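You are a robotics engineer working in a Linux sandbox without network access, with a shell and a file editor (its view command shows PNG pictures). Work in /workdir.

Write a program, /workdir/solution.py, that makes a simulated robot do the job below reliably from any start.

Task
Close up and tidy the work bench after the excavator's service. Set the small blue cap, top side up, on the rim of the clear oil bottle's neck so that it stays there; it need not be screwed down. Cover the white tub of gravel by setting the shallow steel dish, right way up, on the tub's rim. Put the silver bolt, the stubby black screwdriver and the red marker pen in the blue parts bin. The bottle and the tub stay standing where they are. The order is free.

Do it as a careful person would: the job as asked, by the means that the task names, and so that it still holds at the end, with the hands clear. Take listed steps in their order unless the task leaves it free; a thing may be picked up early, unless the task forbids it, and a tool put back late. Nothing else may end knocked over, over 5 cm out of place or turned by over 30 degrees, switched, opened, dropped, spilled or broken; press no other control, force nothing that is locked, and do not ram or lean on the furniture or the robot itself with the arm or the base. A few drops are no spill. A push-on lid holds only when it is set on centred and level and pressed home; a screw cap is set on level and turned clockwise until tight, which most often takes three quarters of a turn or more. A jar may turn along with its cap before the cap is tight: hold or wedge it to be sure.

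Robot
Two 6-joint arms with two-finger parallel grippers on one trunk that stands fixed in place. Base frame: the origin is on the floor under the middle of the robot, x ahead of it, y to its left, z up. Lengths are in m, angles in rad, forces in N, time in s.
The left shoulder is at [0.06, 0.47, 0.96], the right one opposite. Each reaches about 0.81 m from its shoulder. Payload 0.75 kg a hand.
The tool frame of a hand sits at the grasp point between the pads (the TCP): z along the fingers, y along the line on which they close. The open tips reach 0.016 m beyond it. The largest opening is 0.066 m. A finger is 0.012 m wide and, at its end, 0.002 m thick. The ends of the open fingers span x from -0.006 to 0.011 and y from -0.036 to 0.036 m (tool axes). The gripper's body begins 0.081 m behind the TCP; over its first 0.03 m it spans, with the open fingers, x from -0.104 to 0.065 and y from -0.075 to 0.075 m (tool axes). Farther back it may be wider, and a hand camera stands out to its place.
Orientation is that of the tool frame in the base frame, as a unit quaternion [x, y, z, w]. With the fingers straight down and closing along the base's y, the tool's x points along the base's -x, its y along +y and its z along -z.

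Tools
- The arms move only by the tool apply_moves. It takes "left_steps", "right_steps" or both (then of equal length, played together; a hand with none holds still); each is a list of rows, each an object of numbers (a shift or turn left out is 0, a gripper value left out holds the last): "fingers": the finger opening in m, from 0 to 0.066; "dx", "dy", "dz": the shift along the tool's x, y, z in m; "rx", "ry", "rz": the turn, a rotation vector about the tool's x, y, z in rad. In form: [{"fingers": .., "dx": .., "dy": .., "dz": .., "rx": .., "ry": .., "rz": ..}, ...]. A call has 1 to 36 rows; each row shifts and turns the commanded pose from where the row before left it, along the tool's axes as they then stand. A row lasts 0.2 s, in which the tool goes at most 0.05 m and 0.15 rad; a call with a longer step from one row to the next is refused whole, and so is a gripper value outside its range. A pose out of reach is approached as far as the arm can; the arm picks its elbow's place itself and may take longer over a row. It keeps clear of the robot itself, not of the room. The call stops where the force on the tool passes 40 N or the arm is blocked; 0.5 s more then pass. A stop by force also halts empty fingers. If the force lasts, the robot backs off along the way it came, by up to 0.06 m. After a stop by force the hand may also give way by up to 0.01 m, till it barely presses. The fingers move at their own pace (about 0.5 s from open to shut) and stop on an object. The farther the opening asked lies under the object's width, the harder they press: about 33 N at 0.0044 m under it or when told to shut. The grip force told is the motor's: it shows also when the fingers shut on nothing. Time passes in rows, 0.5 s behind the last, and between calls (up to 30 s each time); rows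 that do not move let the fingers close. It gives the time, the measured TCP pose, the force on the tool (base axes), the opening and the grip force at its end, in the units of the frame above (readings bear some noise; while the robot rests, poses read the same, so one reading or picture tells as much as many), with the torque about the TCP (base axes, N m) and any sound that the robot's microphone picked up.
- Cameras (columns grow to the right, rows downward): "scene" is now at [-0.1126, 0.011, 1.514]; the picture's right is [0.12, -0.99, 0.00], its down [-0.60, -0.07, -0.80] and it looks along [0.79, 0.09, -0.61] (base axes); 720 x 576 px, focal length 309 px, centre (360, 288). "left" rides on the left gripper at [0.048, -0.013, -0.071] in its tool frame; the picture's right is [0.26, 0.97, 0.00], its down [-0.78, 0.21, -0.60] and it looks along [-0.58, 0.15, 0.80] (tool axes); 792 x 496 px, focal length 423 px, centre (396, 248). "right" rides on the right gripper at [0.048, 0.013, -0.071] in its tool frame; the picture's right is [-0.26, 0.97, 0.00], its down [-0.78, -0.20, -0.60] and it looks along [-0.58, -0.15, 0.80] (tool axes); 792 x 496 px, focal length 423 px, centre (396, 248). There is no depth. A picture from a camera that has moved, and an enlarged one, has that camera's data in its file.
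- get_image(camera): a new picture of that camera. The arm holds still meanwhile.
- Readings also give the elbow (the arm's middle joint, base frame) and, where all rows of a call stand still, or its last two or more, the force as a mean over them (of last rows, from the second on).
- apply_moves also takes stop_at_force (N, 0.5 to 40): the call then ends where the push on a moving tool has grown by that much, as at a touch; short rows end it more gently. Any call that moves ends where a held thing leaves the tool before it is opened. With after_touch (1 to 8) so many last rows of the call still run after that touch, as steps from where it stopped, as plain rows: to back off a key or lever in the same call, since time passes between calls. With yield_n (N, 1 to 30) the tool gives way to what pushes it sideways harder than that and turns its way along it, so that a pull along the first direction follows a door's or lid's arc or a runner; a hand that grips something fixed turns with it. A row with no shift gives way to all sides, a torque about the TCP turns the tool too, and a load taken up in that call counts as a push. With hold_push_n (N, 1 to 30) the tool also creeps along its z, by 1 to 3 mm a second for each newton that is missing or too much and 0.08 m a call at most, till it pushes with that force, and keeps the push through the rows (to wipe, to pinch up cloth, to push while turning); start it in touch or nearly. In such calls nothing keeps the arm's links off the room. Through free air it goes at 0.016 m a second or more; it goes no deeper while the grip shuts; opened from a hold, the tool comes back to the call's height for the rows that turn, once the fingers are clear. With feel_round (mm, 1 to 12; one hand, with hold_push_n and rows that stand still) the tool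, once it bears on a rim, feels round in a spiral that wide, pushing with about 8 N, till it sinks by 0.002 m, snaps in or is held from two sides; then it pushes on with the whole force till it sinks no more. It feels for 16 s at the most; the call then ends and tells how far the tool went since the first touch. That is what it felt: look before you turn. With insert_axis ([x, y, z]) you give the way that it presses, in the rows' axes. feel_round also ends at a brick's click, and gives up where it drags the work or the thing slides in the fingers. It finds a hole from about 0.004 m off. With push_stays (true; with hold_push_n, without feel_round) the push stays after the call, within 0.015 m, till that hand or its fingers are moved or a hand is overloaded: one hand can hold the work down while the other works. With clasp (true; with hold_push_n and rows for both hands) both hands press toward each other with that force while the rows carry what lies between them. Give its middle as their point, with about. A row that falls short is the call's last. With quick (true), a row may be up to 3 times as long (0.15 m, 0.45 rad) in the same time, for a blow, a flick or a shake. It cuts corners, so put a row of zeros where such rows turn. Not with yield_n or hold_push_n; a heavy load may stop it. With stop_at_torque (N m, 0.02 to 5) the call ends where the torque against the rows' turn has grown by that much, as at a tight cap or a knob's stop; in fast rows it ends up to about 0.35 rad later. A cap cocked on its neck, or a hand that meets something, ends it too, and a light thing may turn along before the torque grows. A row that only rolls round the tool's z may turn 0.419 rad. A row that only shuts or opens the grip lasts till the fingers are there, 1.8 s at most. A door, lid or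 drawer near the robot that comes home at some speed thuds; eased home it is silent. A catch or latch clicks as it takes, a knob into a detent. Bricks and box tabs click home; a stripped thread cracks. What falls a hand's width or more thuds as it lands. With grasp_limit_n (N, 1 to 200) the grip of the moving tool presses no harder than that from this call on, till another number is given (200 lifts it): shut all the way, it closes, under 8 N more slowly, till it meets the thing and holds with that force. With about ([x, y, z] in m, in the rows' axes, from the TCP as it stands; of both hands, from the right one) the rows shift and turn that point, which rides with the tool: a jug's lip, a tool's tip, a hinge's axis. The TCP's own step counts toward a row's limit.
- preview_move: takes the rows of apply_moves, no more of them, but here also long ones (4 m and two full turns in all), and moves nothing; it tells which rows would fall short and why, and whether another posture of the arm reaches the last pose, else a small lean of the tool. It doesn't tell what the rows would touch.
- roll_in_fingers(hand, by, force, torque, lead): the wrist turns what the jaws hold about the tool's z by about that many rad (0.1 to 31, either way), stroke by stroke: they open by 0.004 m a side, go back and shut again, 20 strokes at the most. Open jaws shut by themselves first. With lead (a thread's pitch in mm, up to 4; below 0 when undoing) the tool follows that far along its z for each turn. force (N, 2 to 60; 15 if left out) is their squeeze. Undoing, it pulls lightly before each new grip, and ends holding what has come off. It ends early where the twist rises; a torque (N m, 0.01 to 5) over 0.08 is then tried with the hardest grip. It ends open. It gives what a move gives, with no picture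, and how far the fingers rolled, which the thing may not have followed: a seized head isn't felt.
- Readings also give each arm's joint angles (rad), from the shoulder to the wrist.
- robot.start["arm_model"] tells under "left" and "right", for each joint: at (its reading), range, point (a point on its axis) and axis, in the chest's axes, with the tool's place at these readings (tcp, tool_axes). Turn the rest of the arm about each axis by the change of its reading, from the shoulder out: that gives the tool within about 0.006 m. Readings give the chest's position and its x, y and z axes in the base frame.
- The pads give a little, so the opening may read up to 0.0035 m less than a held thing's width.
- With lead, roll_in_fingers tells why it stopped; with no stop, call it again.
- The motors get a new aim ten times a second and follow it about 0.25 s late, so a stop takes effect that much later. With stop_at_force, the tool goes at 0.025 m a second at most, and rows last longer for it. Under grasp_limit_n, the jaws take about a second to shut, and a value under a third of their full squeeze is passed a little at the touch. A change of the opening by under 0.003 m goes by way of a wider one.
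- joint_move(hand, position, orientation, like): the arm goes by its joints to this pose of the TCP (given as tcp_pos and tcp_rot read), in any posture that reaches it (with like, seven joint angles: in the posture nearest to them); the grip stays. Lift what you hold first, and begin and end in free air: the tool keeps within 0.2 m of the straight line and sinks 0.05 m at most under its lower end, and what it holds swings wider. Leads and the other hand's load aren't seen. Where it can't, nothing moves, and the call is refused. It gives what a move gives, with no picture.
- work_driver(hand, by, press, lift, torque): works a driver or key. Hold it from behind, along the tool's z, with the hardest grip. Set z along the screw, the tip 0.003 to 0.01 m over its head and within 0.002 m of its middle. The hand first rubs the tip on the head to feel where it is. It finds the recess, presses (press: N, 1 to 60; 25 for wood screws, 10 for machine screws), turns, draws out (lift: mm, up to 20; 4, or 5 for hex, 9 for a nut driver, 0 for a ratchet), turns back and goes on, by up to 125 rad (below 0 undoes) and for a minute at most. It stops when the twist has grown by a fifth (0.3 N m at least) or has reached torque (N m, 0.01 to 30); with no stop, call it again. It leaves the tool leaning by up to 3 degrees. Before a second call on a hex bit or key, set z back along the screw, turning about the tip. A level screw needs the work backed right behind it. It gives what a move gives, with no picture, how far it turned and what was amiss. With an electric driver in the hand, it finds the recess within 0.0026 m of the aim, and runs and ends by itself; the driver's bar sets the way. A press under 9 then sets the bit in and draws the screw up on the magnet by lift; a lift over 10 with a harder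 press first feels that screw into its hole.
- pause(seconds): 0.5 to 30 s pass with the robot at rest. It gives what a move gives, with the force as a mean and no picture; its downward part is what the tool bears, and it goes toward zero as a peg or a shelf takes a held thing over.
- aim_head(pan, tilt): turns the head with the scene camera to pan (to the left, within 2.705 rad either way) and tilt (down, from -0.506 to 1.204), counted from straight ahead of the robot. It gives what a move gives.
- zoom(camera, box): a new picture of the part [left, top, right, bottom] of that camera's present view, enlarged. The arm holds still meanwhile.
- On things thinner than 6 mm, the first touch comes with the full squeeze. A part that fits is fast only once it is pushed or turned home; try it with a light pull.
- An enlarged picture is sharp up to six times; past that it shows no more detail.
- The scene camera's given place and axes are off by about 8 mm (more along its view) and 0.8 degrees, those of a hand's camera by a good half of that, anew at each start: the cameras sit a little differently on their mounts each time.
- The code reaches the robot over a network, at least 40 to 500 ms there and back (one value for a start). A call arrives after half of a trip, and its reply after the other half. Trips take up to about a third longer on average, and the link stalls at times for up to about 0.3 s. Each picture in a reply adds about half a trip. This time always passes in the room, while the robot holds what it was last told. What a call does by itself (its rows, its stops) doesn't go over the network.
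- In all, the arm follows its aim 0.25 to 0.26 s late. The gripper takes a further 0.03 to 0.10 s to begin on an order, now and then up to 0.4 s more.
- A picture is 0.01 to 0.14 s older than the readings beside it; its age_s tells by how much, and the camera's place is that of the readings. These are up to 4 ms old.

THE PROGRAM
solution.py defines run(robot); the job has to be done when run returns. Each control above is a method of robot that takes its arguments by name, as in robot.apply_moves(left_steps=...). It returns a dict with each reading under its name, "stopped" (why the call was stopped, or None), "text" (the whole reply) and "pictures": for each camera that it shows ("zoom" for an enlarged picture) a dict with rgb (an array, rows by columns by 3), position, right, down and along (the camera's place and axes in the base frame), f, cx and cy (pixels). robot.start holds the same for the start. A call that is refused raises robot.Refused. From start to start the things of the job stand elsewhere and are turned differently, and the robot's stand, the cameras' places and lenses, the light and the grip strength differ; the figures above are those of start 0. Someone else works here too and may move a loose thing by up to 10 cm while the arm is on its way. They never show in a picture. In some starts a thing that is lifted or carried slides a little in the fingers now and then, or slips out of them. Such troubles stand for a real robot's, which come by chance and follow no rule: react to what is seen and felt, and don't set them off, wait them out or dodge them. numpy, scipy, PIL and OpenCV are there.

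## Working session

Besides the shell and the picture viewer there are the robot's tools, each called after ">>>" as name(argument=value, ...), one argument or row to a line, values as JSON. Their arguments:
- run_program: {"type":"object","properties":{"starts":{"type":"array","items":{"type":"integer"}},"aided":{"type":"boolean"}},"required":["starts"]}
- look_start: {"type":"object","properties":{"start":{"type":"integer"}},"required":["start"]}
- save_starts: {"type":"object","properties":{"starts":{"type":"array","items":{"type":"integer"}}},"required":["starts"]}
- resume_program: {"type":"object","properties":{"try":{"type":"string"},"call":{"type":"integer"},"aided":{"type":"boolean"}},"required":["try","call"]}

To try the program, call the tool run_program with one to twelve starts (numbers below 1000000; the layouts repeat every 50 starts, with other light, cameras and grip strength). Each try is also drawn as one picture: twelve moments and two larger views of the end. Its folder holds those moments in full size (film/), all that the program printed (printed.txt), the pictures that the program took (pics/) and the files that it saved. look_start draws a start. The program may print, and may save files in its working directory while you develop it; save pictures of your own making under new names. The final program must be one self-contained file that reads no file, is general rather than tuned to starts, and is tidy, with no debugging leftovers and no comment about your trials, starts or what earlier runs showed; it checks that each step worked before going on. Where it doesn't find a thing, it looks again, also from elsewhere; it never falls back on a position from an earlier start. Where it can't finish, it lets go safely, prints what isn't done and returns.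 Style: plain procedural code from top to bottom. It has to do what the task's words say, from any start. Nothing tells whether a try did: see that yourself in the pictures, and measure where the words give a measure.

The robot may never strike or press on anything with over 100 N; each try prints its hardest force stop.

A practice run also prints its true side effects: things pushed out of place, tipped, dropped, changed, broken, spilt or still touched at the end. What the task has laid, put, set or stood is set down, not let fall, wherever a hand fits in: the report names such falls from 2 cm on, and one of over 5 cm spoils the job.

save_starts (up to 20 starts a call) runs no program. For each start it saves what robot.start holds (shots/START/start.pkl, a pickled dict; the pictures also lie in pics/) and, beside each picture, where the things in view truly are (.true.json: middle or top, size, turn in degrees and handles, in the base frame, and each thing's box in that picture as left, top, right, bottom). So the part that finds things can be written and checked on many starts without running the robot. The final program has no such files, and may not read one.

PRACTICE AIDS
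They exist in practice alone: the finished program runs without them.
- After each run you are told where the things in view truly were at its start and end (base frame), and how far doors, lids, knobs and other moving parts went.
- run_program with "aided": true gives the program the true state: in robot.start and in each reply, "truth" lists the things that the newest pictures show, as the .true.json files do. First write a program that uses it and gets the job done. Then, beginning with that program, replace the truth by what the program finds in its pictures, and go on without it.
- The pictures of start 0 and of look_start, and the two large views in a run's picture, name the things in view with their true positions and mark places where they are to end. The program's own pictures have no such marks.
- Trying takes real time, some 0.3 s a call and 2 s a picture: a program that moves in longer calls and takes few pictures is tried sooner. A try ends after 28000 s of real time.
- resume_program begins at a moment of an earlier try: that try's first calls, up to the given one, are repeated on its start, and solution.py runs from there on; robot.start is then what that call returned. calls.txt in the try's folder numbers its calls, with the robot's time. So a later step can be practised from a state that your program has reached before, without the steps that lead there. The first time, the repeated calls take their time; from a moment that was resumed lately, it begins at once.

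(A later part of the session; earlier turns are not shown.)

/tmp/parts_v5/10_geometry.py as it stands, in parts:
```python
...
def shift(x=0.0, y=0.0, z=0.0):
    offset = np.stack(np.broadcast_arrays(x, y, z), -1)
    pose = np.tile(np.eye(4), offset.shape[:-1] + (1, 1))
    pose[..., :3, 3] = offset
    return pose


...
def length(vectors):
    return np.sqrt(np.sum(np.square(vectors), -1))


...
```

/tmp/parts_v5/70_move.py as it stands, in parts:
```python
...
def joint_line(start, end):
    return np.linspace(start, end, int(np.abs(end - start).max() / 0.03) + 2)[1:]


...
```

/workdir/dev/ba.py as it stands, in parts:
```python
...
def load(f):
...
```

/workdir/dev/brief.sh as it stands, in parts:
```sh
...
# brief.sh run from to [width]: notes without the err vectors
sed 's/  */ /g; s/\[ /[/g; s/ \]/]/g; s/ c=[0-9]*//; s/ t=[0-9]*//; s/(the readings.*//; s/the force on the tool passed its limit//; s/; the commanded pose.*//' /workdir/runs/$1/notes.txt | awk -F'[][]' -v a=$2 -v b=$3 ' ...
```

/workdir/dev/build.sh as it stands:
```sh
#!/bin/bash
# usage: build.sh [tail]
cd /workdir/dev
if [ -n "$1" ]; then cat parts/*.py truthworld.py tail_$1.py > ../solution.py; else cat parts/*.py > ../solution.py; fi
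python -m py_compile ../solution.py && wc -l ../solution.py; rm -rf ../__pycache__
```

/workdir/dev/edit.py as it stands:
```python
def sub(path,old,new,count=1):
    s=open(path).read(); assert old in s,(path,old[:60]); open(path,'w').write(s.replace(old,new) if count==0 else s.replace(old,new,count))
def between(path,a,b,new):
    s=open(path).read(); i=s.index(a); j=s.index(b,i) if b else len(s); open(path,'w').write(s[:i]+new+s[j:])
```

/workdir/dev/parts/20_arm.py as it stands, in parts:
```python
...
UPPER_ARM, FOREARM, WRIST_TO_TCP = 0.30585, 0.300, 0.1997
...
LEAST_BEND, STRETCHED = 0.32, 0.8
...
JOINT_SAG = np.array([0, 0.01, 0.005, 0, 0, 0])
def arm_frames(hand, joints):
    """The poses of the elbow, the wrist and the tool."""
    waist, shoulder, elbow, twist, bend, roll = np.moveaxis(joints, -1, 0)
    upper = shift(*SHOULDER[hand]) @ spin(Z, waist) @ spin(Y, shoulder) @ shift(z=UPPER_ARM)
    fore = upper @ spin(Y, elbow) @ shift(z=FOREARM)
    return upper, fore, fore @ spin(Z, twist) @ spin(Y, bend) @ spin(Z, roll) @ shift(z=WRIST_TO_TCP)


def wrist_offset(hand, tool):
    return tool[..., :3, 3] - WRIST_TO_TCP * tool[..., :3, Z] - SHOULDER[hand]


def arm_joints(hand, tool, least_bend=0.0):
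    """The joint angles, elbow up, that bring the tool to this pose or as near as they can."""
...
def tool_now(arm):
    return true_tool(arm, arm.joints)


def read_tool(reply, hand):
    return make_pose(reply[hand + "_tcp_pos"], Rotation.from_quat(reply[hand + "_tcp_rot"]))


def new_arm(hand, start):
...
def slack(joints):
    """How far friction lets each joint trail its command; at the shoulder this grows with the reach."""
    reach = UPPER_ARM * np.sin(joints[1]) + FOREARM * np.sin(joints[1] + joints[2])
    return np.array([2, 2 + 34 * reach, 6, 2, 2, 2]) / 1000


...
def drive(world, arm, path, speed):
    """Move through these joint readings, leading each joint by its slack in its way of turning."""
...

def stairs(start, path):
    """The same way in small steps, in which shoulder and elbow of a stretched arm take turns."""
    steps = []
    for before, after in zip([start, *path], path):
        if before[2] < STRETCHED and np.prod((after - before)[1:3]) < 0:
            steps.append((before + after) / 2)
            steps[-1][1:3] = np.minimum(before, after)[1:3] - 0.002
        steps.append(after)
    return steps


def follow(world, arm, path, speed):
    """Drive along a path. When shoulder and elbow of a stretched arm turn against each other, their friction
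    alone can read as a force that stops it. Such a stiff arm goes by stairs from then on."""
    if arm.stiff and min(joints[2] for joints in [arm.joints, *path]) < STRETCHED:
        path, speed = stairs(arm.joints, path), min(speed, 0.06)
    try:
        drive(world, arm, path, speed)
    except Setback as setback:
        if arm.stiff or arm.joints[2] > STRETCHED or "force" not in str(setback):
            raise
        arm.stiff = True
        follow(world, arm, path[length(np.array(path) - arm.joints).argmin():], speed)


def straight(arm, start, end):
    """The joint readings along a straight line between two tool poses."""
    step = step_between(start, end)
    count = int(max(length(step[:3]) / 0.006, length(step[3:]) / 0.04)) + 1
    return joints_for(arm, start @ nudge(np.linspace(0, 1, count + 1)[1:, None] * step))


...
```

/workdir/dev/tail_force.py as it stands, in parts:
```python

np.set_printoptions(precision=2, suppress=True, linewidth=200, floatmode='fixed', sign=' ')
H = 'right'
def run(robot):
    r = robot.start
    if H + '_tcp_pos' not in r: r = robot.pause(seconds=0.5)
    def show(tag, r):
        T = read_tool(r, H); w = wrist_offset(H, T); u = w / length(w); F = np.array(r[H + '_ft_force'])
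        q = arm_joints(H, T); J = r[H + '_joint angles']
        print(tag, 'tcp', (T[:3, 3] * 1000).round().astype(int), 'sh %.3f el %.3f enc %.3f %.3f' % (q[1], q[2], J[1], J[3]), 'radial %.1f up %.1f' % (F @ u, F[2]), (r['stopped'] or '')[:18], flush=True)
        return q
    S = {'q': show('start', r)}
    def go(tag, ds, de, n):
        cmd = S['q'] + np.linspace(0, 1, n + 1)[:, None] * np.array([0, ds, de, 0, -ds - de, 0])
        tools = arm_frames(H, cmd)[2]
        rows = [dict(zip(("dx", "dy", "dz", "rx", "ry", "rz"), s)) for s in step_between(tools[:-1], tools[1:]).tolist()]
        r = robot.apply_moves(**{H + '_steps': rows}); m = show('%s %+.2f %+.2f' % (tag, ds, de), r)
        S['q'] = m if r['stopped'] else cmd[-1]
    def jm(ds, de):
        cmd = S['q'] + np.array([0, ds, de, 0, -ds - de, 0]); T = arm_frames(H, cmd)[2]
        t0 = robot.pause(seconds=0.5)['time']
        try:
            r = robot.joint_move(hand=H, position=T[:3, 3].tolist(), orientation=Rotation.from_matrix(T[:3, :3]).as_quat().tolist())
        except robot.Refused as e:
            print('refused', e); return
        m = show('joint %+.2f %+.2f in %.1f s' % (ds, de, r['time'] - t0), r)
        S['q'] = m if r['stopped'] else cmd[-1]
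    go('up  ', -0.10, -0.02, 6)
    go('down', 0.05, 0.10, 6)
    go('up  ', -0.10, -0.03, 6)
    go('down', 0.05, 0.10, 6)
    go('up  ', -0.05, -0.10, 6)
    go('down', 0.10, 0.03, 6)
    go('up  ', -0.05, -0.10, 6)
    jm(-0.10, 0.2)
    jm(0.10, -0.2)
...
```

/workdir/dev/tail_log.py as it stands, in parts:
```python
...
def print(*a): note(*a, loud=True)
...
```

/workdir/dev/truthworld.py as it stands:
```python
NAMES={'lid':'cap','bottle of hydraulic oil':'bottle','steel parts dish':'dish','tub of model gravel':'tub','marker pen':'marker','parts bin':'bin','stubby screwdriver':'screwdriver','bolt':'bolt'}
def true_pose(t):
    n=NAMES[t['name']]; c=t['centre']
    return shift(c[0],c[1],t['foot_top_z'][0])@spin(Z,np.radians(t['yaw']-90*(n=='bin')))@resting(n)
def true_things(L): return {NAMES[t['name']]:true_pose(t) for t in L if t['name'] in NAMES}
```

>>> resume_program(
  try="034_start77",
  call=151,
  aided=true,
)

```text
start 77: the program ran to its end; ended at 332 s after 16 calls; force stops 2, the hardest at 40 N; side effects: dish is still touched; picture: runs/035_start77/film.png
truly, at the start (base frame, m): lid middle [0.54, -0.4, 0.908], turned -90.0 degrees; bottle of hydraulic oil middle [0.487, -0.28, 0.994], turned -47.0 degrees; steel parts dish middle [0.62, 0.06, 0.921], turned -90.0 degrees; tub of model gravel middle [0.603, -0.145, 0.943], turned -100.0 degrees; marker pen middle [0.513, 0.451, 0.909], turned 171.0 degrees; parts bin middle [0.478, 0.274, 0.962], turned 117.0 degrees; stubby screwdriver middle [0.481, 0.117, 0.916], turned -1.0 degrees; bolt middle [0.465, 0.051, 0.909], turned 111.0 degrees; kitchen scale tare button middle [0.634, 0.455, 0.919], slid to -0.0 (shut 0.0, open 0.002)
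truly, at the end (base frame, m): bottle of hydraulic oil middle [0.487, -0.28, 0.994], turned -47.0 degrees; steel parts dish middle [0.611, 0.019, 0.93], turned -103.0 degrees; tub of model gravel middle [0.603, -0.145, 0.943], turned -100.0 degrees; marker pen middle [0.472, 0.272, 0.912], turned 132.0 degrees; parts bin middle [0.478, 0.274, 0.962], turned 116.0 degrees; stubby screwdriver middle [0.511, 0.28, 0.92], turned -69.0 degrees; test card middle [0.77, 0.06, 0.901]; left bench drawer middle [0.518, 0.315, 0.789], slid to 0.0 (shut 0.0, open 0.34); right bench drawer middle [0.518, -0.27, 0.789], slid to 0.0 (shut 0.0, open 0.34); rubber stamp middle [0.9, 0.08, 0.939], turned -90.0 degrees; charger start key middle [0.802, 0.291, 0.941], slid to -0.0 (shut 0.0, open 0.002); battery pack with the green stripe middle [0.93, 0.18, 0.914], turned -86.0 degrees; kitchen scale tare button middle [0.634, 0.455, 0.919], slid to -0.0 (shut 0.0, open 0.002); pack charger middle [0.878, 0.32, 0.92], turned -90.0 degrees
truly, parts that move: kitchen scale tare button slides from 0 (shut) to 2 (open) mm: -0 at the start, -0 to -0 on the way, -0 at the end; left bench drawer slides from 0 (shut) to 340 (open) mm: 0 at the start, 0 to 0 on the way, 0 at the end; charger start key slides from 0 (shut) to 2 (open) mm: -0 at the start, -0 to -0 on the way, -0 at the end; right bench drawer slides from 0 (shut) to 340 (open) mm: 0 at the start, 0 to 0 on the way, 0 at the end
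start tcp [ 550   66  960] sh 1.182 el 0.329 enc 0.984 0.527 radial -9.8 up -9.7 
up   -0.10 -0.02 tcp [ 548   66  958] sh 1.182 el 0.330 enc 0.986 0.527 radial 13.3 up 3.0 stopped in row 3 (
down +0.05 +0.10 tcp [ 556   72  937] sh 1.194 el 0.404 enc 0.998 0.597 radial 5.6 up 15.0 
up   -0.10 -0.03 tcp [ 546   60  940] sh 1.167 el 0.406 enc 0.970 0.602 radial 23.1 up 4.8 stopped in row 6 (
down +0.05 +0.10 tcp [ 550   69  934] sh 1.156 el 0.480 enc 0.962 0.674 radial 6.6 up 19.9 
up   -0.05 -0.10 tcp [ 545   60  943] sh 1.162 el 0.403 enc 0.963 0.604 radial -35.7 up -6.1 
down +0.10 +0.03 tcp [ 554   74  932] sh 1.198 el 0.413 enc 1.002 0.609 radial 5.4 up 21.8 
up   -0.05 -0.10 tcp [ 550   65  936] sh 1.209 el 0.341 enc 1.014 0.534 radial 28.4 up 7.9 
joint -0.10 +0.20 in 1.0 s tcp [ 543   59  931] sh 1.124 el 0.525 enc 0.929 0.719 radial 34.2 up 9.9 
refused it found no way there; nothing moved
rad  -0.10 +0.20 tcp [ 539   40  931] sh 0.973 el 0.901 enc 0.777 1.098 radial 25.5 up 7.7 
rad  +0.10 -0.20 tcp [ 549   47  934] sh 1.104 el 0.547 enc 0.908 0.745 radial -25.8 up 5.6 
rad  -0.10 +0.20 tcp [ 544   36  931] sh 0.974 el 0.897 enc 0.778 1.093 radial 24.5 up 7.8 
rad  +0.10 -0.20 tcp [ 550   44  933] sh 1.094 el 0.571 enc 0.899 0.764 radial -27.5 up 4.6 
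rad  -0.10 +0.20 tcp [ 546   34  931] sh 0.974 el 0.897 enc 0.778 1.093 radial 28.0 up 9.9
```

```bash
cd /workdir/runs; for r in 02[5-8]_* 030_* 034_*; do n=$(grep -c 'TEXT stopped' $r/notes.txt); echo -n "${r/_start/:}=$n "; done; echo; grep -h PLAN 02[5-8]_*/notes.txt 030_*/notes.txt | grep -o 'worst [0-9.]*' | awk '{b=($2<0.5)?"<.5":($2<0.8)?"<.8":($2<0.99)?"<.99":($2<1.02)?"<1.02":($2<1.04)?"<1.04":">"; c[b]++} END{for(k in c) print k, c[k]}'
cd /workdir/dev; python - <<'EOF'
import re
s=open('tail_force.py').read()
s=s[:s.index("    go('up  ', -0.10, -0.02, 6)")]
s+='''    for i in range(6): go('sh  ', -0.012, 0, 2)
    for i in range(4): go('sh  ', -0.03, -0.004, 5)
    for i in range(6): go('el  ', 0, 0.012, 2)
    for i in range(4): go('both', 0.012, 0.012, 2)
    for i in range(6): go('sh  ', -0.012, 0, 2)
    for i in range(3): go('rad ', -0.02, 0.04, 6)
    jm(-0.06, 0.1)
'''
open('tail_force.py','w').write(s)
EOF
./build.sh force
```

```text
025:50=0 025:51=0 025:55=0 025:56=2 025:57=0 025:58=0 025:60=0 025:61=3 025:62=0 025:64=0 025:65=0 025:66=0 026:53=0 026:68=0 026:70=0 026:72=0 026:73=1 026:74=0 026:75=0 026:76=1 026:77=1 026:81=0 026:82=0 026:83=5 027:52=1 027:67=0 027:69=1 027:71=0 027:78=1 027:79=0 027:80=0 027:84=1 027:85=0 027:86=0 027:87=0 027:88=3 028:102=0 028:119=0 028:133=0 028:138=7 028:52=0 028:69=0 028:88=1 028:89=0 030:138=19 030:188=0 030:56=3 030:61=2 030:73=0 030:77=11 030:83=0 030:88=23 034:138=2 034:188=10 034:56=0 034:75=0 034:77=8 034:80=0 034:83=0 034:88=1 
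<1.04 25
<.5 99
> 2
<.99 96
<1.02 51
<.8 61
1627 ../solution.py
```

>>> resume_program(
  try="034_start77",
  call=151,
  aided=true,
)

```text
start 77: the program ran to its end; ended at 337 s after 31 calls; force stops 4, the hardest at 40 N; side effects: dish is still touched; picture: runs/036_start77/film.png
truly, at the start (base frame, m): lid middle [0.54, -0.4, 0.908], turned -90.0 degrees; bottle of hydraulic oil middle [0.487, -0.28, 0.994], turned -47.0 degrees; steel parts dish middle [0.62, 0.06, 0.921], turned -90.0 degrees; tub of model gravel middle [0.603, -0.145, 0.943], turned -100.0 degrees; marker pen middle [0.513, 0.451, 0.909], turned 171.0 degrees; parts bin middle [0.478, 0.274, 0.962], turned 117.0 degrees; stubby screwdriver middle [0.481, 0.117, 0.916], turned -1.0 degrees; bolt middle [0.465, 0.051, 0.909], turned 111.0 degrees; kitchen scale tare button middle [0.634, 0.455, 0.919], slid to -0.0 (shut 0.0, open 0.002)
truly, at the end (base frame, m): lid middle [0.54, -0.4, 0.908], turned -90.0 degrees; bottle of hydraulic oil middle [0.487, -0.28, 0.994], turned -47.0 degrees; steel parts dish middle [0.594, 0.036, 0.926], turned -84.0 degrees; tub of model gravel middle [0.603, -0.145, 0.943], turned -100.0 degrees; marker pen middle [0.472, 0.272, 0.912], turned 132.0 degrees; parts bin middle [0.478, 0.274, 0.962], turned 116.0 degrees; stubby screwdriver middle [0.511, 0.28, 0.92], turned -69.0 degrees; bolt middle [0.454, 0.233, 0.913], turned 114.0 degrees; test card middle [0.77, 0.06, 0.901]; left bench drawer middle [0.518, 0.315, 0.789], slid to 0.0 (shut 0.0, open 0.34); right bench drawer middle [0.518, -0.27, 0.789], slid to 0.0 (shut 0.0, open 0.34); rubber stamp middle [0.9, 0.08, 0.939], turned -90.0 degrees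; battery pack with the green stripe middle [0.93, 0.18, 0.914], turned -86.0 degrees; pack charger middle [0.878, 0.32, 0.92], turned -90.0 degrees
truly, parts that move: kitchen scale tare button slides from 0 (shut) to 2 (open) mm: -0 at the start, -0 to -0 on the way, -0 at the end; left bench drawer slides from 0 (shut) to 340 (open) mm: 0 at the start, 0 to 0 on the way, 0 at the end; right bench drawer slides from 0 (shut) to 340 (open) mm: 0 at the start, 0 to 0 on the way, 0 at the end
4 0.532 radial -10.4 up -10.6 
sh   -0.01 +0.00 tcp [ 543   62  948] sh 1.181 el 0.347 enc 0.984 0.543 radial 14.9 up 1.7 stopped in row 2 (
sh   -0.01 +0.00 tcp [ 542   61  946] sh 1.183 el 0.342 enc 0.984 0.545 radial -11.9 up -5.7 
sh   -0.03 -0.00 tcp [ 540   58  946] sh 1.178 el 0.345 enc 0.981 0.541 radial 32.6 up -4.1 
sh   -0.03 -0.00 tcp [ 537   57  945] sh 1.173 el 0.354 enc 0.977 0.548 radial 24.8 up 5.3 stopped in row 4 (
sh   -0.03 -0.00 tcp [ 534   54  950] sh 1.173 el 0.327 enc 0.974 0.527 radial -17.6 up -9.7 
sh   -0.03 -0.00 tcp [ 531   52  949] sh 1.161 el 0.347 enc 0.967 0.539 radial 22.4 up 4.4 stopped in row 5 (
el   +0.00 +0.01 tcp [ 530   52  942] sh 1.163 el 0.363 enc 0.967 0.559 radial 30.5 up 5.8 
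el   +0.00 +0.01 tcp [ 531   53  942] sh 1.164 el 0.362 enc 0.967 0.560 radial 23.9 up 4.8 
el   +0.00 +0.01 tcp [ 531   53  942] sh 1.167 el 0.356 enc 0.967 0.562 radial 9.5 up 4.8 
el   +0.00 +0.01 tcp [ 532   53  940] sh 1.161 el 0.379 enc 0.967 0.569 radial 16.7 up 6.1 
el   +0.00 +0.01 tcp [ 532   53  940] sh 1.164 el 0.374 enc 0.967 0.572 radial 26.1 up 11.1 
el   +0.00 +0.01 tcp [ 533   54  939] sh 1.151 el 0.406 enc 0.956 0.599 radial 27.2 up 11.1 
both +0.01 +0.01 tcp [ 534   55  939] sh 1.151 el 0.411 enc 0.953 0.609 radial 2.6 up 10.0 
both +0.01 +0.01 tcp [ 536   57  940] sh 1.153 el 0.411 enc 0.955 0.614 radial 7.2 up 15.0 
both +0.01 +0.01 tcp [ 537   59  939] sh 1.150 el 0.427 enc 0.956 0.618 radial 13.1 up 20.0 
both +0.01 +0.01 tcp [ 538   61  938] sh 1.155 el 0.426 enc 0.958 0.625 radial 12.1 up 23.3 
sh   -0.01 +0.00 tcp [ 537   62  936] sh 1.152 el 0.436 enc 0.956 0.630 radial 22.8 up 21.2 
sh   -0.01 +0.00 tcp [ 536   61  936] sh 1.151 el 0.438 enc 0.955 0.634 radial 15.0 up 12.8 
sh   -0.01 +0.00 tcp [ 535   60  935] sh 1.152 el 0.436 enc 0.955 0.634 radial 23.3 up 10.4 
sh   -0.01 +0.00 tcp [ 535   58  934] sh 1.146 el 0.445 enc 0.951 0.637 radial 18.0 up 6.6 
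sh   -0.01 +0.00 tcp [ 534   56  936] sh 1.137 el 0.455 enc 0.942 0.649 radial 32.7 up 7.1 
sh   -0.01 +0.00 tcp [ 533   53  936] sh 1.132 el 0.457 enc 0.935 0.653 radial -2.6 up -0.7 
rad  -0.02 +0.04 tcp [ 531   51  937] sh 1.114 el 0.490 enc 0.920 0.682 radial 36.3 up 7.5 
rad  -0.02 +0.04 tcp [ 530   49  936] sh 1.099 el 0.519 enc 0.904 0.712 radial 36.0 up 8.5 
rad  -0.02 +0.04 tcp [ 528   46  936] sh 1.078 el 0.557 enc 0.881 0.756 radial 35.6 up 7.4 
joint -0.06 +0.10 in 0.9 s tcp [ 522   38  936] sh 1.018 el 0.673 enc 0.822 0.871 radial 33.3 up 13.3
```

```bash
cd /workdir/dev; python - <<'EOF'
s=open('tail_force.py').read()
s=s[:s.index("    for i in range(6): go('sh  ', -0.012, 0, 2)")]
s=s.replace("cmd = S['q'] + np.array([0, ds, de, 0, -ds - de, 0]); T = arm_frames(H, cmd)[2]","T = same(S['q'] + np.array([0, ds, de, 0, 0, 0])); cmd = arm_joints(H, T)")
s=s.replace("cmd = S['q'] + np.linspace(0, 1, n + 1)[:, None] * np.array([0, ds, de, 0, -ds - de, 0])","cmd = arm_joints(H, same(S['q'] + np.linspace(0, 1, n + 1)[:, None] * np.array([0, ds, de, 0, 0, 0])))")
s=s.replace("    def go(","""    R0 = read_tool(r, H); R0[:3, 3] = 0
    def same(q):
        w = arm_frames(H, q)[1][..., :3, 3]
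        return shift(*np.moveaxis(w, -1, 0)) @ R0 @ shift(z=WRIST_TO_TCP)
    def go(""")
s+='''    jm(-0.16, 0.08)
    jm(-0.08, 0.08)
    jm(0.08, -0.08)
    jm(0.03, -0.06)
    jm(-0.03, 0.06)
    go('rad ', -0.03, 0.06, 4)
    go('rad ', 0.03, -0.06, 4)
    go('rad ', 0.03, -0.06, 4)
    go('rad ', -0.03, 0.06, 4)
    go('up  ', -0.06, -0.04, 4)
    go('rad ', -0.06, 0.12, 2)
    go('rad ', 0.06, -0.12, 2)
    go('rad ', -0.06, 0.12, 12)
    go('rad ', 0.06, -0.12, 12)
'''
open('tail_force.py','w').write(s)
EOF
./build.sh force
```

```text
1638 ../solution.py
```

>>> resume_program(
  try="034_start77",
  call=151,
  aided=true,
)

```text
start 77: the program ran to its end; ended at 324 s after 19 calls; force stops 1, the hardest at 40 N; side effects: dish is still touched; picture: runs/037_start77/film.png
truly, at the start (base frame, m): lid middle [0.54, -0.4, 0.908], turned -90.0 degrees; bottle of hydraulic oil middle [0.487, -0.28, 0.994], turned -47.0 degrees; steel parts dish middle [0.62, 0.06, 0.921], turned -90.0 degrees; tub of model gravel middle [0.603, -0.145, 0.943], turned -100.0 degrees; marker pen middle [0.513, 0.451, 0.909], turned 171.0 degrees; parts bin middle [0.478, 0.274, 0.962], turned 117.0 degrees; stubby screwdriver middle [0.481, 0.117, 0.916], turned -1.0 degrees; bolt middle [0.465, 0.051, 0.909], turned 111.0 degrees; kitchen scale tare button middle [0.634, 0.455, 0.919], slid to -0.0 (shut 0.0, open 0.002)
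truly, at the end (base frame, m): lid middle [0.54, -0.4, 0.908], turned -90.0 degrees; bottle of hydraulic oil middle [0.487, -0.28, 0.994], turned -47.0 degrees; steel parts dish middle [0.623, 0.04, 0.923], turned -88.0 degrees; tub of model gravel middle [0.603, -0.145, 0.943], turned -100.0 degrees; marker pen middle [0.472, 0.272, 0.912], turned 132.0 degrees; parts bin middle [0.478, 0.274, 0.962], turned 116.0 degrees; stubby screwdriver middle [0.511, 0.28, 0.92], turned -69.0 degrees; bolt middle [0.454, 0.233, 0.913], turned 114.0 degrees; test card middle [0.77, 0.06, 0.901]; left bench drawer middle [0.518, 0.315, 0.789], slid to 0.0 (shut 0.0, open 0.34); right bench drawer middle [0.518, -0.27, 0.789], slid to 0.0 (shut 0.0, open 0.34); rubber stamp middle [0.9, 0.08, 0.939], turned -90.0 degrees; battery pack with the green stripe middle [0.93, 0.18, 0.914], turned -86.0 degrees; pack charger middle [0.878, 0.32, 0.92], turned -90.0 degrees; spare ditching bucket middle [0.972, -0.079, 0.941], turned -160.0 degrees
truly, parts that move: kitchen scale tare button slides from 0 (shut) to 2 (open) mm: -0 at the start, -0 to -0 on the way, -0 at the end; left bench drawer slides from 0 (shut) to 340 (open) mm: 0 at the start, 0 to 0 on the way, 0 at the end; right bench drawer slides from 0 (shut) to 340 (open) mm: 0 at the start, 0 to 0 on the way, 0 at the end
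start tcp [ 550   66  960] sh 1.182 el 0.329 enc 0.984 0.527 radial -9.8 up -9.7 
joint -0.16 +0.08 in 1.1 s tcp [ 543   59  946] sh 1.176 el 0.354 enc 0.981 0.550 radial -33.9 up -5.2 stopped (right han
joint -0.08 +0.08 in 0.9 s tcp [ 542   59  941] sh 1.152 el 0.427 enc 0.956 0.623 radial 38.7 up 1.2 
refused it found no way there; nothing moved
refused it found no way there; nothing moved
refused it found no way there; nothing moved
rad  -0.03 +0.06 tcp [ 540   60  958] sh 1.145 el 0.383 enc 0.948 0.579 radial -7.8 up -6.5 
rad  +0.03 -0.06 tcp [ 540   60  943] sh 1.147 el 0.428 enc 0.949 0.627 radial 33.9 up 2.1 
rad  +0.03 -0.06 tcp [ 539   60  940] sh 1.127 el 0.487 enc 0.930 0.682 radial 29.6 up 7.0 
rad  -0.03 +0.06 tcp [ 540   57  949] sh 1.122 el 0.460 enc 0.927 0.653 radial -27.3 up -6.9 
up   -0.06 -0.04 tcp [ 556   41  947] sh 1.125 el 0.460 enc 0.929 0.660 radial 17.8 up 0.6 
rad  -0.06 +0.12 tcp [ 550   47  987] sh 1.125 el 0.332 enc 0.927 0.534 radial -37.6 up -8.2 
rad  +0.06 -0.12 tcp [ 554   44  942] sh 1.136 el 0.455 enc 0.939 0.653 radial 32.3 up 3.6 
rad  -0.06 +0.12 tcp [ 550   48  986] sh 1.136 el 0.313 enc 0.937 0.517 radial -36.3 up -9.4 
rad  +0.06 -0.12 tcp [ 552   45  942] sh 1.132 el 0.464 enc 0.934 0.665 radial 9.2 up -2.0
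```

```bash
cd /workdir/runs; for r in 02[5-8]_* 030_* 034_*; do awk -v r=${r/_start/:} '/PLAN/{ if(n) print r, n, plan, last; n=0; plan=$0; sub(/.*PLAN/,"",plan); held=0} /fingers 0.0/{held=1} /fingers [1-9]/{held=0} /TEXT stopped/{n++; last=last (held?"L":"e")} /PLAN/{last=""} END{if(n) print r, n, plan, last}' $r/notes.txt; done; echo; grep -h 'PLAN dish' 02[5-8]_*/notes.txt | awk '{print $7, $11, $13}' | sort | awk '{printf "%s %s/%s; ", $1,$2,$3}'
```

```text
025:56 2  dish left tub g0 cost 1.01 worst 0.81 lean 41.00 LL
025:61 1  marker left bin g0 cost 2.30 worst 1.00 lean 15.00 L
025:61 2  dish right tub g0 cost 1.12 worst 0.87 lean 41.00 LL
026:73 1  dish left tub g0 cost 1.66 worst 1.00 lean 44.00 L
026:76 1  dish right tub g0 cost 0.00 worst 0.00 lean 20.00 L
026:77 1  dish right tub g0 cost 3.32 worst 1.03 lean 47.00 e
026:83 4  dish left tub g0 cost 3.18 worst 1.03 lean 47.00 LLLL
026:83 1  dish left tub g0 cost 3.13 worst 1.03 lean 47.00 L
027:52 1  dish right tub g0 cost 0.55 worst 0.39 lean 34.00 L
027:69 1  screwdriver left bin g0 cost 1.27 worst 0.70 lean 18.00 L
027:78 1  screwdriver left bin g0 cost 2.39 worst 0.97 lean 25.00 L
027:84 1  bolt left bin g0 cost 1.28 worst 0.73 lean 12.00 L
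027:88 3  dish left tub g0 cost 3.40 worst 0.92 lean 47.00 LLL
028:138 1  screwdriver left bin g0 cost 3.98 worst 0.96 lean 17.00 e
028:138 1  bolt left bin g0 cost 3.93 worst 1.00 lean 25.00 e
028:138 1  bolt left bin g1 cost 4.33 worst 0.75 lean 13.00 e
028:138 1  bolt left bin g4 cost 5.70 worst 0.98 lean 23.00 e
028:138 1  bolt left bin g1 cost 4.17 worst 0.80 lean 16.00 e
028:138 1  bolt left bin g0 cost 6.32 worst 1.03 lean 27.00 e
028:138 1  dish right tub g0 cost 1.87 worst 0.94 lean 41.00 L
028:88 1  dish right tub g0 cost 1.64 worst 0.93 lean 40.00 L
030:138 15  dish left tub g0 cost 2.90 worst 1.02 lean 47.00 LLLLLLLLLLLLLLL
030:138 4  dish right tub g0 cost 1.66 worst 0.92 lean 40.00 LLLL
030:56 1  marker left bin g0 cost 2.75 worst 1.01 lean 10.00 L
030:56 1  screwdriver left bin g0 cost 0.72 worst 0.41 lean 22.00 L
030:56 1  bolt left bin g0 cost 1.38 worst 0.85 lean 1.00 L
030:61 2  dish right tub g0 cost 1.09 worst 0.87 lean 41.00 LL
030:77 11  dish right tub g0 cost 3.24 worst 1.03 lean 47.00 LLLLLLLLLLL
030:88 1  marker left bin g0 cost 6.05 worst 0.99 lean 24.00 L
030:88 21  dish left tub g0 cost 3.04 worst 1.02 lean 47.00 LLLLLLLLLLLLLLLLLLLLL
030:88 1  cap right bottle g0 cost 0.57 worst 0.56 lean 67.00 L
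034:138 2  dish right tub g0 cost 1.44 worst 0.85 lean 39.00 LL
034:188 7  dish left tub g0 cost 3.17 worst 1.03 lean 47.00 LLLLLLL
034:188 1  dish right tub g0 cost 0.00 worst 0.00 lean 18.00 e
034:188 1  dish right tub g0 cost 0.00 worst 0.00 lean 18.00 e
034:188 1  dish right tub g0 cost 0.00 worst 0.00 lean 17.00 e
034:77 8  dish right tub g0 cost 3.33 worst 1.03 lean 47.00 LLLLLLLL
034:88 1  dish left tub g0 cost 3.04 worst 1.02 lean 47.00 L

bench worst/lean; bench worst/lean; bench worst/lean; bench worst/lean; bench worst/lean; bench worst/lean; bench worst/lean; bench worst/lean; tub worst/lean; tub worst/lean; tub worst/lean; tub worst/lean; tub worst/lean; tub worst/lean; tub worst/lean; tub worst/lean; tub worst/lean; tub worst/lean; tub worst/lean; tub worst/lean; tub worst/lean; tub worst/lean; tub worst/lean; tub worst/lean; tub worst/lean; tub worst/lean; tub worst/lean; tub worst/lean; tub worst/lean; tub worst/lean; tub worst/lean; tub worst/lean; tub worst/lean; tub worst/lean; tub worst/lean; tub worst/lean; tub worst/lean; tub worst/lean; tub worst/lean; tub worst/lean; tub worst/lean; tub worst/lean; tub worst/lean; tub worst/lean; tub worst/lean; tub worst/lean; tub worst/lean; tub worst/lean; tub worst/lean; tub worst/lean; tub worst/lean; tub worst/lean; tub worst/lean; tub worst/lean; tub worst/lean; tub worst/lean; tub worst/lean; tub worst/lean; tub worst/lean; tub worst/lean; tub worst/lean; tub worst/lean; tub worst/lean; tub worst/lean; tub worst/lean; tub worst/lean; tub worst/lean; tub worst/lean; 
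```

```bash
cd /workdir/dev; cat plantest.py; cat edit.py
```

```text
exec(open('/workdir/dev/load.py').read())
from layouts import truth
s=pickle.load(open('/workdir/shots/0/start.pkl','rb'))
np.set_printoptions(precision=1)
for n in eval(sys.argv[1]):
    w=SimpleNamespace(things=true_things(truth(n).values()),random=np.random.default_rng(n),arms={h:new_arm(h,s) for h in HANDS},second_legs={},failures=[],bin_drawn=False); t0=time.time(); line=f'{n:2d}'
    w.lost=set(LOOKS)-set(w.things)
    if len(sys.argv)>2:
        for a in w.arms.values(): a.error=np.r_[w.random.normal(size=9)*ARM_SPREAD[:9],np.zeros(6)]
    w.free_area=ConvexHull(np.vstack([carried(p,HULLS[k])[:,:2] for k,p in w.things.items()]))
    tries=dict.fromkeys(LOOKS,0)
    while (p:=next_plan(w,tries)):
        name=p.name; line+=f' | {name[:4]}'
        if name=='bin':
            settle_on(w,'bin',p.draw@w.things['bin']); w.bin_drawn=True; line+=f' DRAW{(p.draw[:2,3]*1000).round()}'; continue
        e=set_down_pose(w,p.arm,name,p.grip,p.held,p.site,p.ending)[0]
        line+=f' {p.arm.hand[0]}{p.cost:.1f}'+('g%d'%[g is p.grip for g in GRIPS[name]].index(True)).replace('g0','')+('>' if p.site=='bench' else '')+(f' W{p.worst:.2f}' if p.worst>1.03 else '')
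        if p.site not in SEAT_HEIGHT:
            f=laid_down(w,name,e); line+=f' f{(e-f)[0,2,3]*1000:.0f}'+'S'*int(room_to_lie(w,name,f)[0]<0); e=f
        w.things[name]=e[0]
    print(line,'LEFT'*any(not is_done(w,k) for k in GOALS),f'{time.time()-t0:.0f}s',flush=True)
def sub(path,old,new,count=1):
    s=open(path).read(); assert old in s,(path,old[:60]); open(path,'w').write(s.replace(old,new) if count==0 else s.replace(old,new,count))
def between(path,a,b,new):
    s=open(path).read(); i=s.index(a); j=s.index(b,i) if b else len(s); open(path,'w').write(s[:i]+new+s[j:])
```

```bash
cd /workdir/runs; for r in 026_start76 030_start56 027_start69 027_start78 027_start84 027_start52; do echo == $r; grep -B2 -A2 'TEXT stopped' $r/notes.txt | grep -v Setback | sed 's/  */ /g; s/ c=[0-9]*//; s/ t=[0-9]*//; s/(the readings.*//; s/the force on the tool passed its limit//' | cut -c1-130; done
```

```text
== 026_start76
[168] fingers 0.0 -> 2.3
[171] look 71 tcp [ 436. -142. 953.] gap 2.3 | tub 0.00/0.0 0.33/1.0 moved 1.7mm 0d err [ 0.2 3.4 -0.5] z 943 tilt 0 | dish 0.13/0
[172] TEXT stopped in row 9 (right hand): the held thing left the tool; the commanded pose is now the measured one []
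[173] fingers 26.0 -> 25.7
== 030_start56
[53] fingers 0.0 -> 15.7
[56] look 21 tcp [371. 573. 942.] gap 15.7 | bin 0.00/0.0 0.26/1.0 moved 1.2mm 0d err [6. 1.9 0.5] z 962 tilt 0 | marker 0.05/0.1 
[57] TEXT stopped in row 10 (left hand): the held thing left the tool; the commanded pose is now the measured one []
[58] fingers 29.0 -> 28.9
--
[129] fingers 0.0 -> 34.0
[132] look 51 tcp [404. -13. 946.] gap 34.0 | bin 0.00/0.0 0.09/0.5 moved 0.8mm 0d err [6.5 1.3 0.5] z 962 tilt 0 | screwdriver 0.
[133] TEXT stopped in row 13 (left hand): the held thing left the tool; the commanded pose is now the measured one []
[134] fingers 45.0 -> 45.0
--
[205] fingers 0.0 -> 8.7
[208] look 81 tcp [326. 36. 942.] gap 8.7 | bin 0.00/0.0 0.03/0.6 moved 0.0mm 0d err [5.7 1.9 0.5] z 962 tilt 0 | bolt 0.04/0.3 0.
[209] TEXT stopped in row 8 (left hand): the held thing left the tool; the commanded pose is now the measured one []
[210] fingers 19.5 -> 19.0
== 027_start69
[82] fingers 0.0 -> 33.2
[85] look 35 tcp [431. 112. 943.] gap 33.2 | bin 0.02/0.1 0.14/0.6 moved 0.0mm 0d err [11. -0.8 0.5] z 962 tilt 0 | screwdriver 0.
[86] TEXT stopped in row 11 (left hand): the held thing left the tool; the commanded pose is now the measured one []
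[87] fingers 45.0 -> 44.8
== 027_start78
[87] fingers 0.0 -> 35.1
[90] look 37 tcp [514. 138. 945.] gap 35.1 | bin 0.05/0.1 -0.00/0.6 moved 0.0mm 0d err [-4.4 7.8 0.5] z 962 tilt 0 | screwdriver 0
[91] TEXT stopped in row 9 (left hand): the held thing left the tool; the commanded pose is now the measured one []
[92] fingers 45.0 -> 44.7
== 027_start84
[109] fingers 0.0 -> 8.6
[112] look 49 tcp [384. 67. 945.] gap 8.5 | bin 0.00/0.0 0.12/0.4 moved 0.0mm 0d err [-2. -3.4 0.5] z 962 tilt 0 | bolt 0.10/0.4 0
[113] TEXT stopped in row 14 (left hand): the held thing left the tool; the commanded pose is now the measured one ['heard: thud']
[114] fingers 19.5 -> 19.2
== 027_start52
[86] fingers 0.0 -> 2.7
[89] look 35 tcp [542. -34. 949.] gap 2.7 | tub 0.00/0.0 0.28/0.7 moved 1.7mm 0d err [-3.8 1. -0.5] z 943 tilt 0 | dish 0.02/0.2 0
[90] TEXT stopped in row 12 (right hand): the held thing left the tool; the commanded pose is now the measured one []
[91] fingers 26.0 -> 26.2
```

```bash
cd /workdir/dev; cp -r parts /tmp/parts_v6; python - <<'EOF'
from edit import *
between('parts/20_arm.py','def stairs(','def follow(','''def stairs(arm, path):
    """The same way in steps, each first up and then down, so that shoulder and elbow always turn together."""
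    steps = [arm.joints]
    for index, after in enumerate(path, 1):
        before = steps[-1]
        if min(before[2], after[2]) > STRETCHED:
            steps.append(after)
        elif np.abs(after - before).max() > 0.1 or index == len(path):
            middle = (before + after) / 2
            raised = np.r_[middle[0], np.minimum(before, after)[1:3] - (0.015, 0.04), middle[3:]]
            _, wrists, tools = arm_frames(arm.hand, np.array([middle, raised]))
            top = arm_joints(arm.hand, shift(*(wrists[1] - wrists[0])[:3, 3]) @ tools[0])
            steps += [*joint_line(before, top), *joint_line(top, after)]
    return steps[1:]


''')
sub('parts/20_arm.py','stairs(arm.joints, path), min(speed, 0.06)','stairs(arm, path), min(speed, 0.06)')
s=open('tail_force.py').read()
s='''
np.set_printoptions(precision=2, suppress=True, linewidth=200, floatmode='fixed', sign=' ')
H = 'right'
import pickle
def run(robot):
    arm = new_arm(H, pickle.load(open('/workdir/shots/0/start.pkl', 'rb'))); w = SimpleNamespace(robot=robot, arms={H: arm})
    r = robot.pause(seconds=0.5)
    arm.joints = arm_joints(H, read_tool(r, H)); arm.command = arm.joints - JOINT_SAG - slack(arm.joints) * [0, 1, 1, 0, 0, 0]
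    T0 = tool_now(arm); out = wrist_offset(H, T0) * [1, 1, 0]; out /= length(out)
    for stiff in (True, False):
      for dr, dz in ((-0.03, 0.1), (-0.015, 0.04), (-0.008, 0.02), (-0.02, 0.02), (-0.01, 0.022), (-0.008, 0.02), (-0.04, 0.12), (-0.01, 0.03)):
        T = shift(*(dr * out + [0, 0, dz])) @ T0; n = 0
        for k in range(4):
            path = straight(arm, tool_now(arm), T)
            try:
                drive(w, arm, stairs(arm, path) if stiff else path, 0.06); break
            except Setback as e: n += 1
        print(stiff, dr, dz, 'stops', n, 'el %.2f' % arm.joints[2], 'miss', (tool_now(arm) - T)[:3, 3] * 1000, flush=True)
'''
open('tail_force.py','w').write(s)
EOF
./build.sh force
```

```text
1616 ../solution.py
```

>>> resume_program(
  try="034_start77",
  call=151,
  aided=true,
)

```text
start 77: the program ran to its end; ended at 395 s after 44 calls; force stops 35, the hardest at 40 N; side effects: dish is still touched; picture: runs/038_start77/film.png
truly, at the start (base frame, m): lid middle [0.54, -0.4, 0.908], turned -90.0 degrees; bottle of hydraulic oil middle [0.487, -0.28, 0.994], turned -47.0 degrees; steel parts dish middle [0.62, 0.06, 0.921], turned -90.0 degrees; tub of model gravel middle [0.603, -0.145, 0.943], turned -100.0 degrees; marker pen middle [0.513, 0.451, 0.909], turned 171.0 degrees; parts bin middle [0.478, 0.274, 0.962], turned 117.0 degrees; stubby screwdriver middle [0.481, 0.117, 0.916], turned -1.0 degrees; bolt middle [0.465, 0.051, 0.909], turned 111.0 degrees; kitchen scale tare button middle [0.634, 0.455, 0.919], slid to -0.0 (shut 0.0, open 0.002)
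truly, at the end (base frame, m): lid middle [0.54, -0.4, 0.908], turned -90.0 degrees; bottle of hydraulic oil middle [0.487, -0.28, 0.994], turned -47.0 degrees; steel parts dish middle [0.615, 0.055, 0.967], turned -88.0 degrees; tub of model gravel middle [0.603, -0.145, 0.943], turned -100.0 degrees; marker pen middle [0.472, 0.272, 0.912], turned 132.0 degrees; parts bin middle [0.478, 0.274, 0.962], turned 116.0 degrees; stubby screwdriver middle [0.511, 0.28, 0.92], turned -69.0 degrees; bolt middle [0.454, 0.233, 0.913], turned 114.0 degrees; test card middle [0.77, 0.06, 0.901]; left bench drawer middle [0.518, 0.315, 0.789], slid to 0.0 (shut 0.0, open 0.34); rubber stamp middle [0.9, 0.08, 0.939], turned -90.0 degrees; right bench drawer middle [0.518, -0.27, 0.789], slid to 0.0 (shut 0.0, open 0.34); battery pack with the green stripe middle [0.93, 0.18, 0.914], turned -86.0 degrees; pack charger middle [0.878, 0.32, 0.92], turned -90.0 degrees
truly, parts that move: kitchen scale tare button slides from 0 (shut) to 2 (open) mm: -0 at the start, -0 to -0 on the way, -0 at the end; left bench drawer slides from 0 (shut) to 340 (open) mm: 0 at the start, 0 to 0 on the way, 0 at the end; right bench drawer slides from 0 (shut) to 340 (open) mm: 0 at the start, 0 to 0 on the way, 0 at the end
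True -0.03 0.1 stops 4 el 0.30 miss [   8.83    9.60 -104.70]
True -0.015 0.04 stops 4 el 0.24 miss [-11.99 -11.80 -22.50]
True -0.008 0.02 stops 1 el 0.36 miss [-0.99  0.50 -3.90]
True -0.02 0.02 stops 4 el 0.33 miss [-7.72 -6.00  0.90]
True -0.01 0.022 stops 0 el 0.36 miss [ 0.64  0.60  2.40]
True -0.008 0.02 stops 1 el 0.35 miss [ 0.11  0.30  1.90]
True -0.04 0.12 stops 4 el 0.34 miss [   7.07    9.30 -105.20]
True -0.01 0.03 stops 1 el 0.34 miss [-0.96  0.60  3.20]
False -0.03 0.1 stops 4 el 0.38 miss [  3.43   4.50 -90.60]
False -0.015 0.04 stops 4 el 0.41 miss [ -3.49  -3.00 -37.80]
False -0.008 0.02 stops 0 el 0.35 miss [ 1.21  1.80  2.50]
False -0.02 0.02 stops 4 el 0.50 miss [  0.28   3.20 -35.50]
False -0.01 0.022 stops 0 el 0.36 miss [ 1.74 -0.10 -1.80]
False -0.008 0.02 stops 0 el 0.37 miss [ 0.11  0.60 -1.70]
False -0.04 0.12 stops 4 el 0.42 miss [  14.27   14.80 -127.80]
False -0.01 0.03 stops 0 el 0.35 miss [ 0.44  0.40 -3.50]
```

```bash
cd /workdir/dev; sed -n '/^def follow/,/^def straight/p' /tmp/parts_v5/20_arm.py; sed -n '/^def follow/,/^def straight/p' ../runs/030_start88/solution.py; grep -n 'STRETCHED\|stiff' parts/*.py ../runs/030_start88/solution.py
```

```text
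def follow(world, arm, path, speed):
    """Move through these joint readings, leading each joint by its slack in its way of turning."""
    commands, heading = [arm.command], np.zeros(6)
    turned_at = farthest = arm.joints
    for joints in path:
        turning = (np.abs(joints - farthest) > 0.001) & (np.sign(joints - farthest) != heading)
        heading = np.where(turning, np.sign(joints - farthest), heading)
        turned_at = np.where(turning, farthest, turned_at)
        farthest = np.where((joints - farthest) * heading > 0, joints, farthest)
        commands.append(np.where(heading == 0, arm.command, joints - JOINT_SAG + heading * slack(joints)))
    rows = rows_along(arm.hand, np.array(commands), speed)
    for first in range(0, len(rows), 36):
        play(world, arm, rows[first:first + 36])
    # Moves are relative, so the command that the robot really holds is inferred from the readings.
    lead, limit = commands[-1] + JOINT_SAG - arm.joints, slack(arm.joints)
    sliding = (arm.joints - turned_at) * heading > 0.003
    lead = np.where(sliding, 0.25 * lead + 0.75 * heading * limit, np.clip(lead, -limit, limit))
    arm.command = arm.joints - JOINT_SAG + lead


def straight(arm, start, end):
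def follow(world, arm, path, speed, restarts=10):
    """Drive along a path. While a stretched arm lifts, friction alone can read as a force; then it goes on."""
    path = np.array(path)
    try:
        drive(world, arm, path, speed)
    except Setback as setback:
        reached = length(path - arm.joints).argmin()
        shoulder = path[max(reached - 2, 0):reached + 3, 1]
        if not (restarts and "force" in str(setback) and shoulder[-1] < shoulder[0] and arm.joints[2] < STRETCHED):
            raise
        follow(world, arm, path[reached:], speed, restarts - 1)


def straight(arm, start, end):
parts/20_arm.py:7:LEAST_BEND, STRETCHED = 0.32, 0.8
parts/20_arm.py:64:                           bench=None, load=None, load_pose=None, stiff=False)
parts/20_arm.py:126:        if min(before[2], after[2]) > STRETCHED:
parts/20_arm.py:139:    alone can read as a force that stops it. Such a stiff arm goes by stairs from then on."""
parts/20_arm.py:140:    if arm.stiff and min(joints[2] for joints in [arm.joints, *path]) < STRETCHED:
parts/20_arm.py:145:        if arm.stiff or arm.joints[2] > STRETCHED or "force" not in str(setback):
parts/20_arm.py:147:        arm.stiff = True
../runs/030_start88/solution.py:110:LEAST_BEND, STRETCHED = 0.32, 0.9
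../runs/030_start88/solution.py:232:        if not (restarts and "force" in str(setback) and shoulder[-1] < shoulder[0] and arm.joints[2] < STRETCHED):
```

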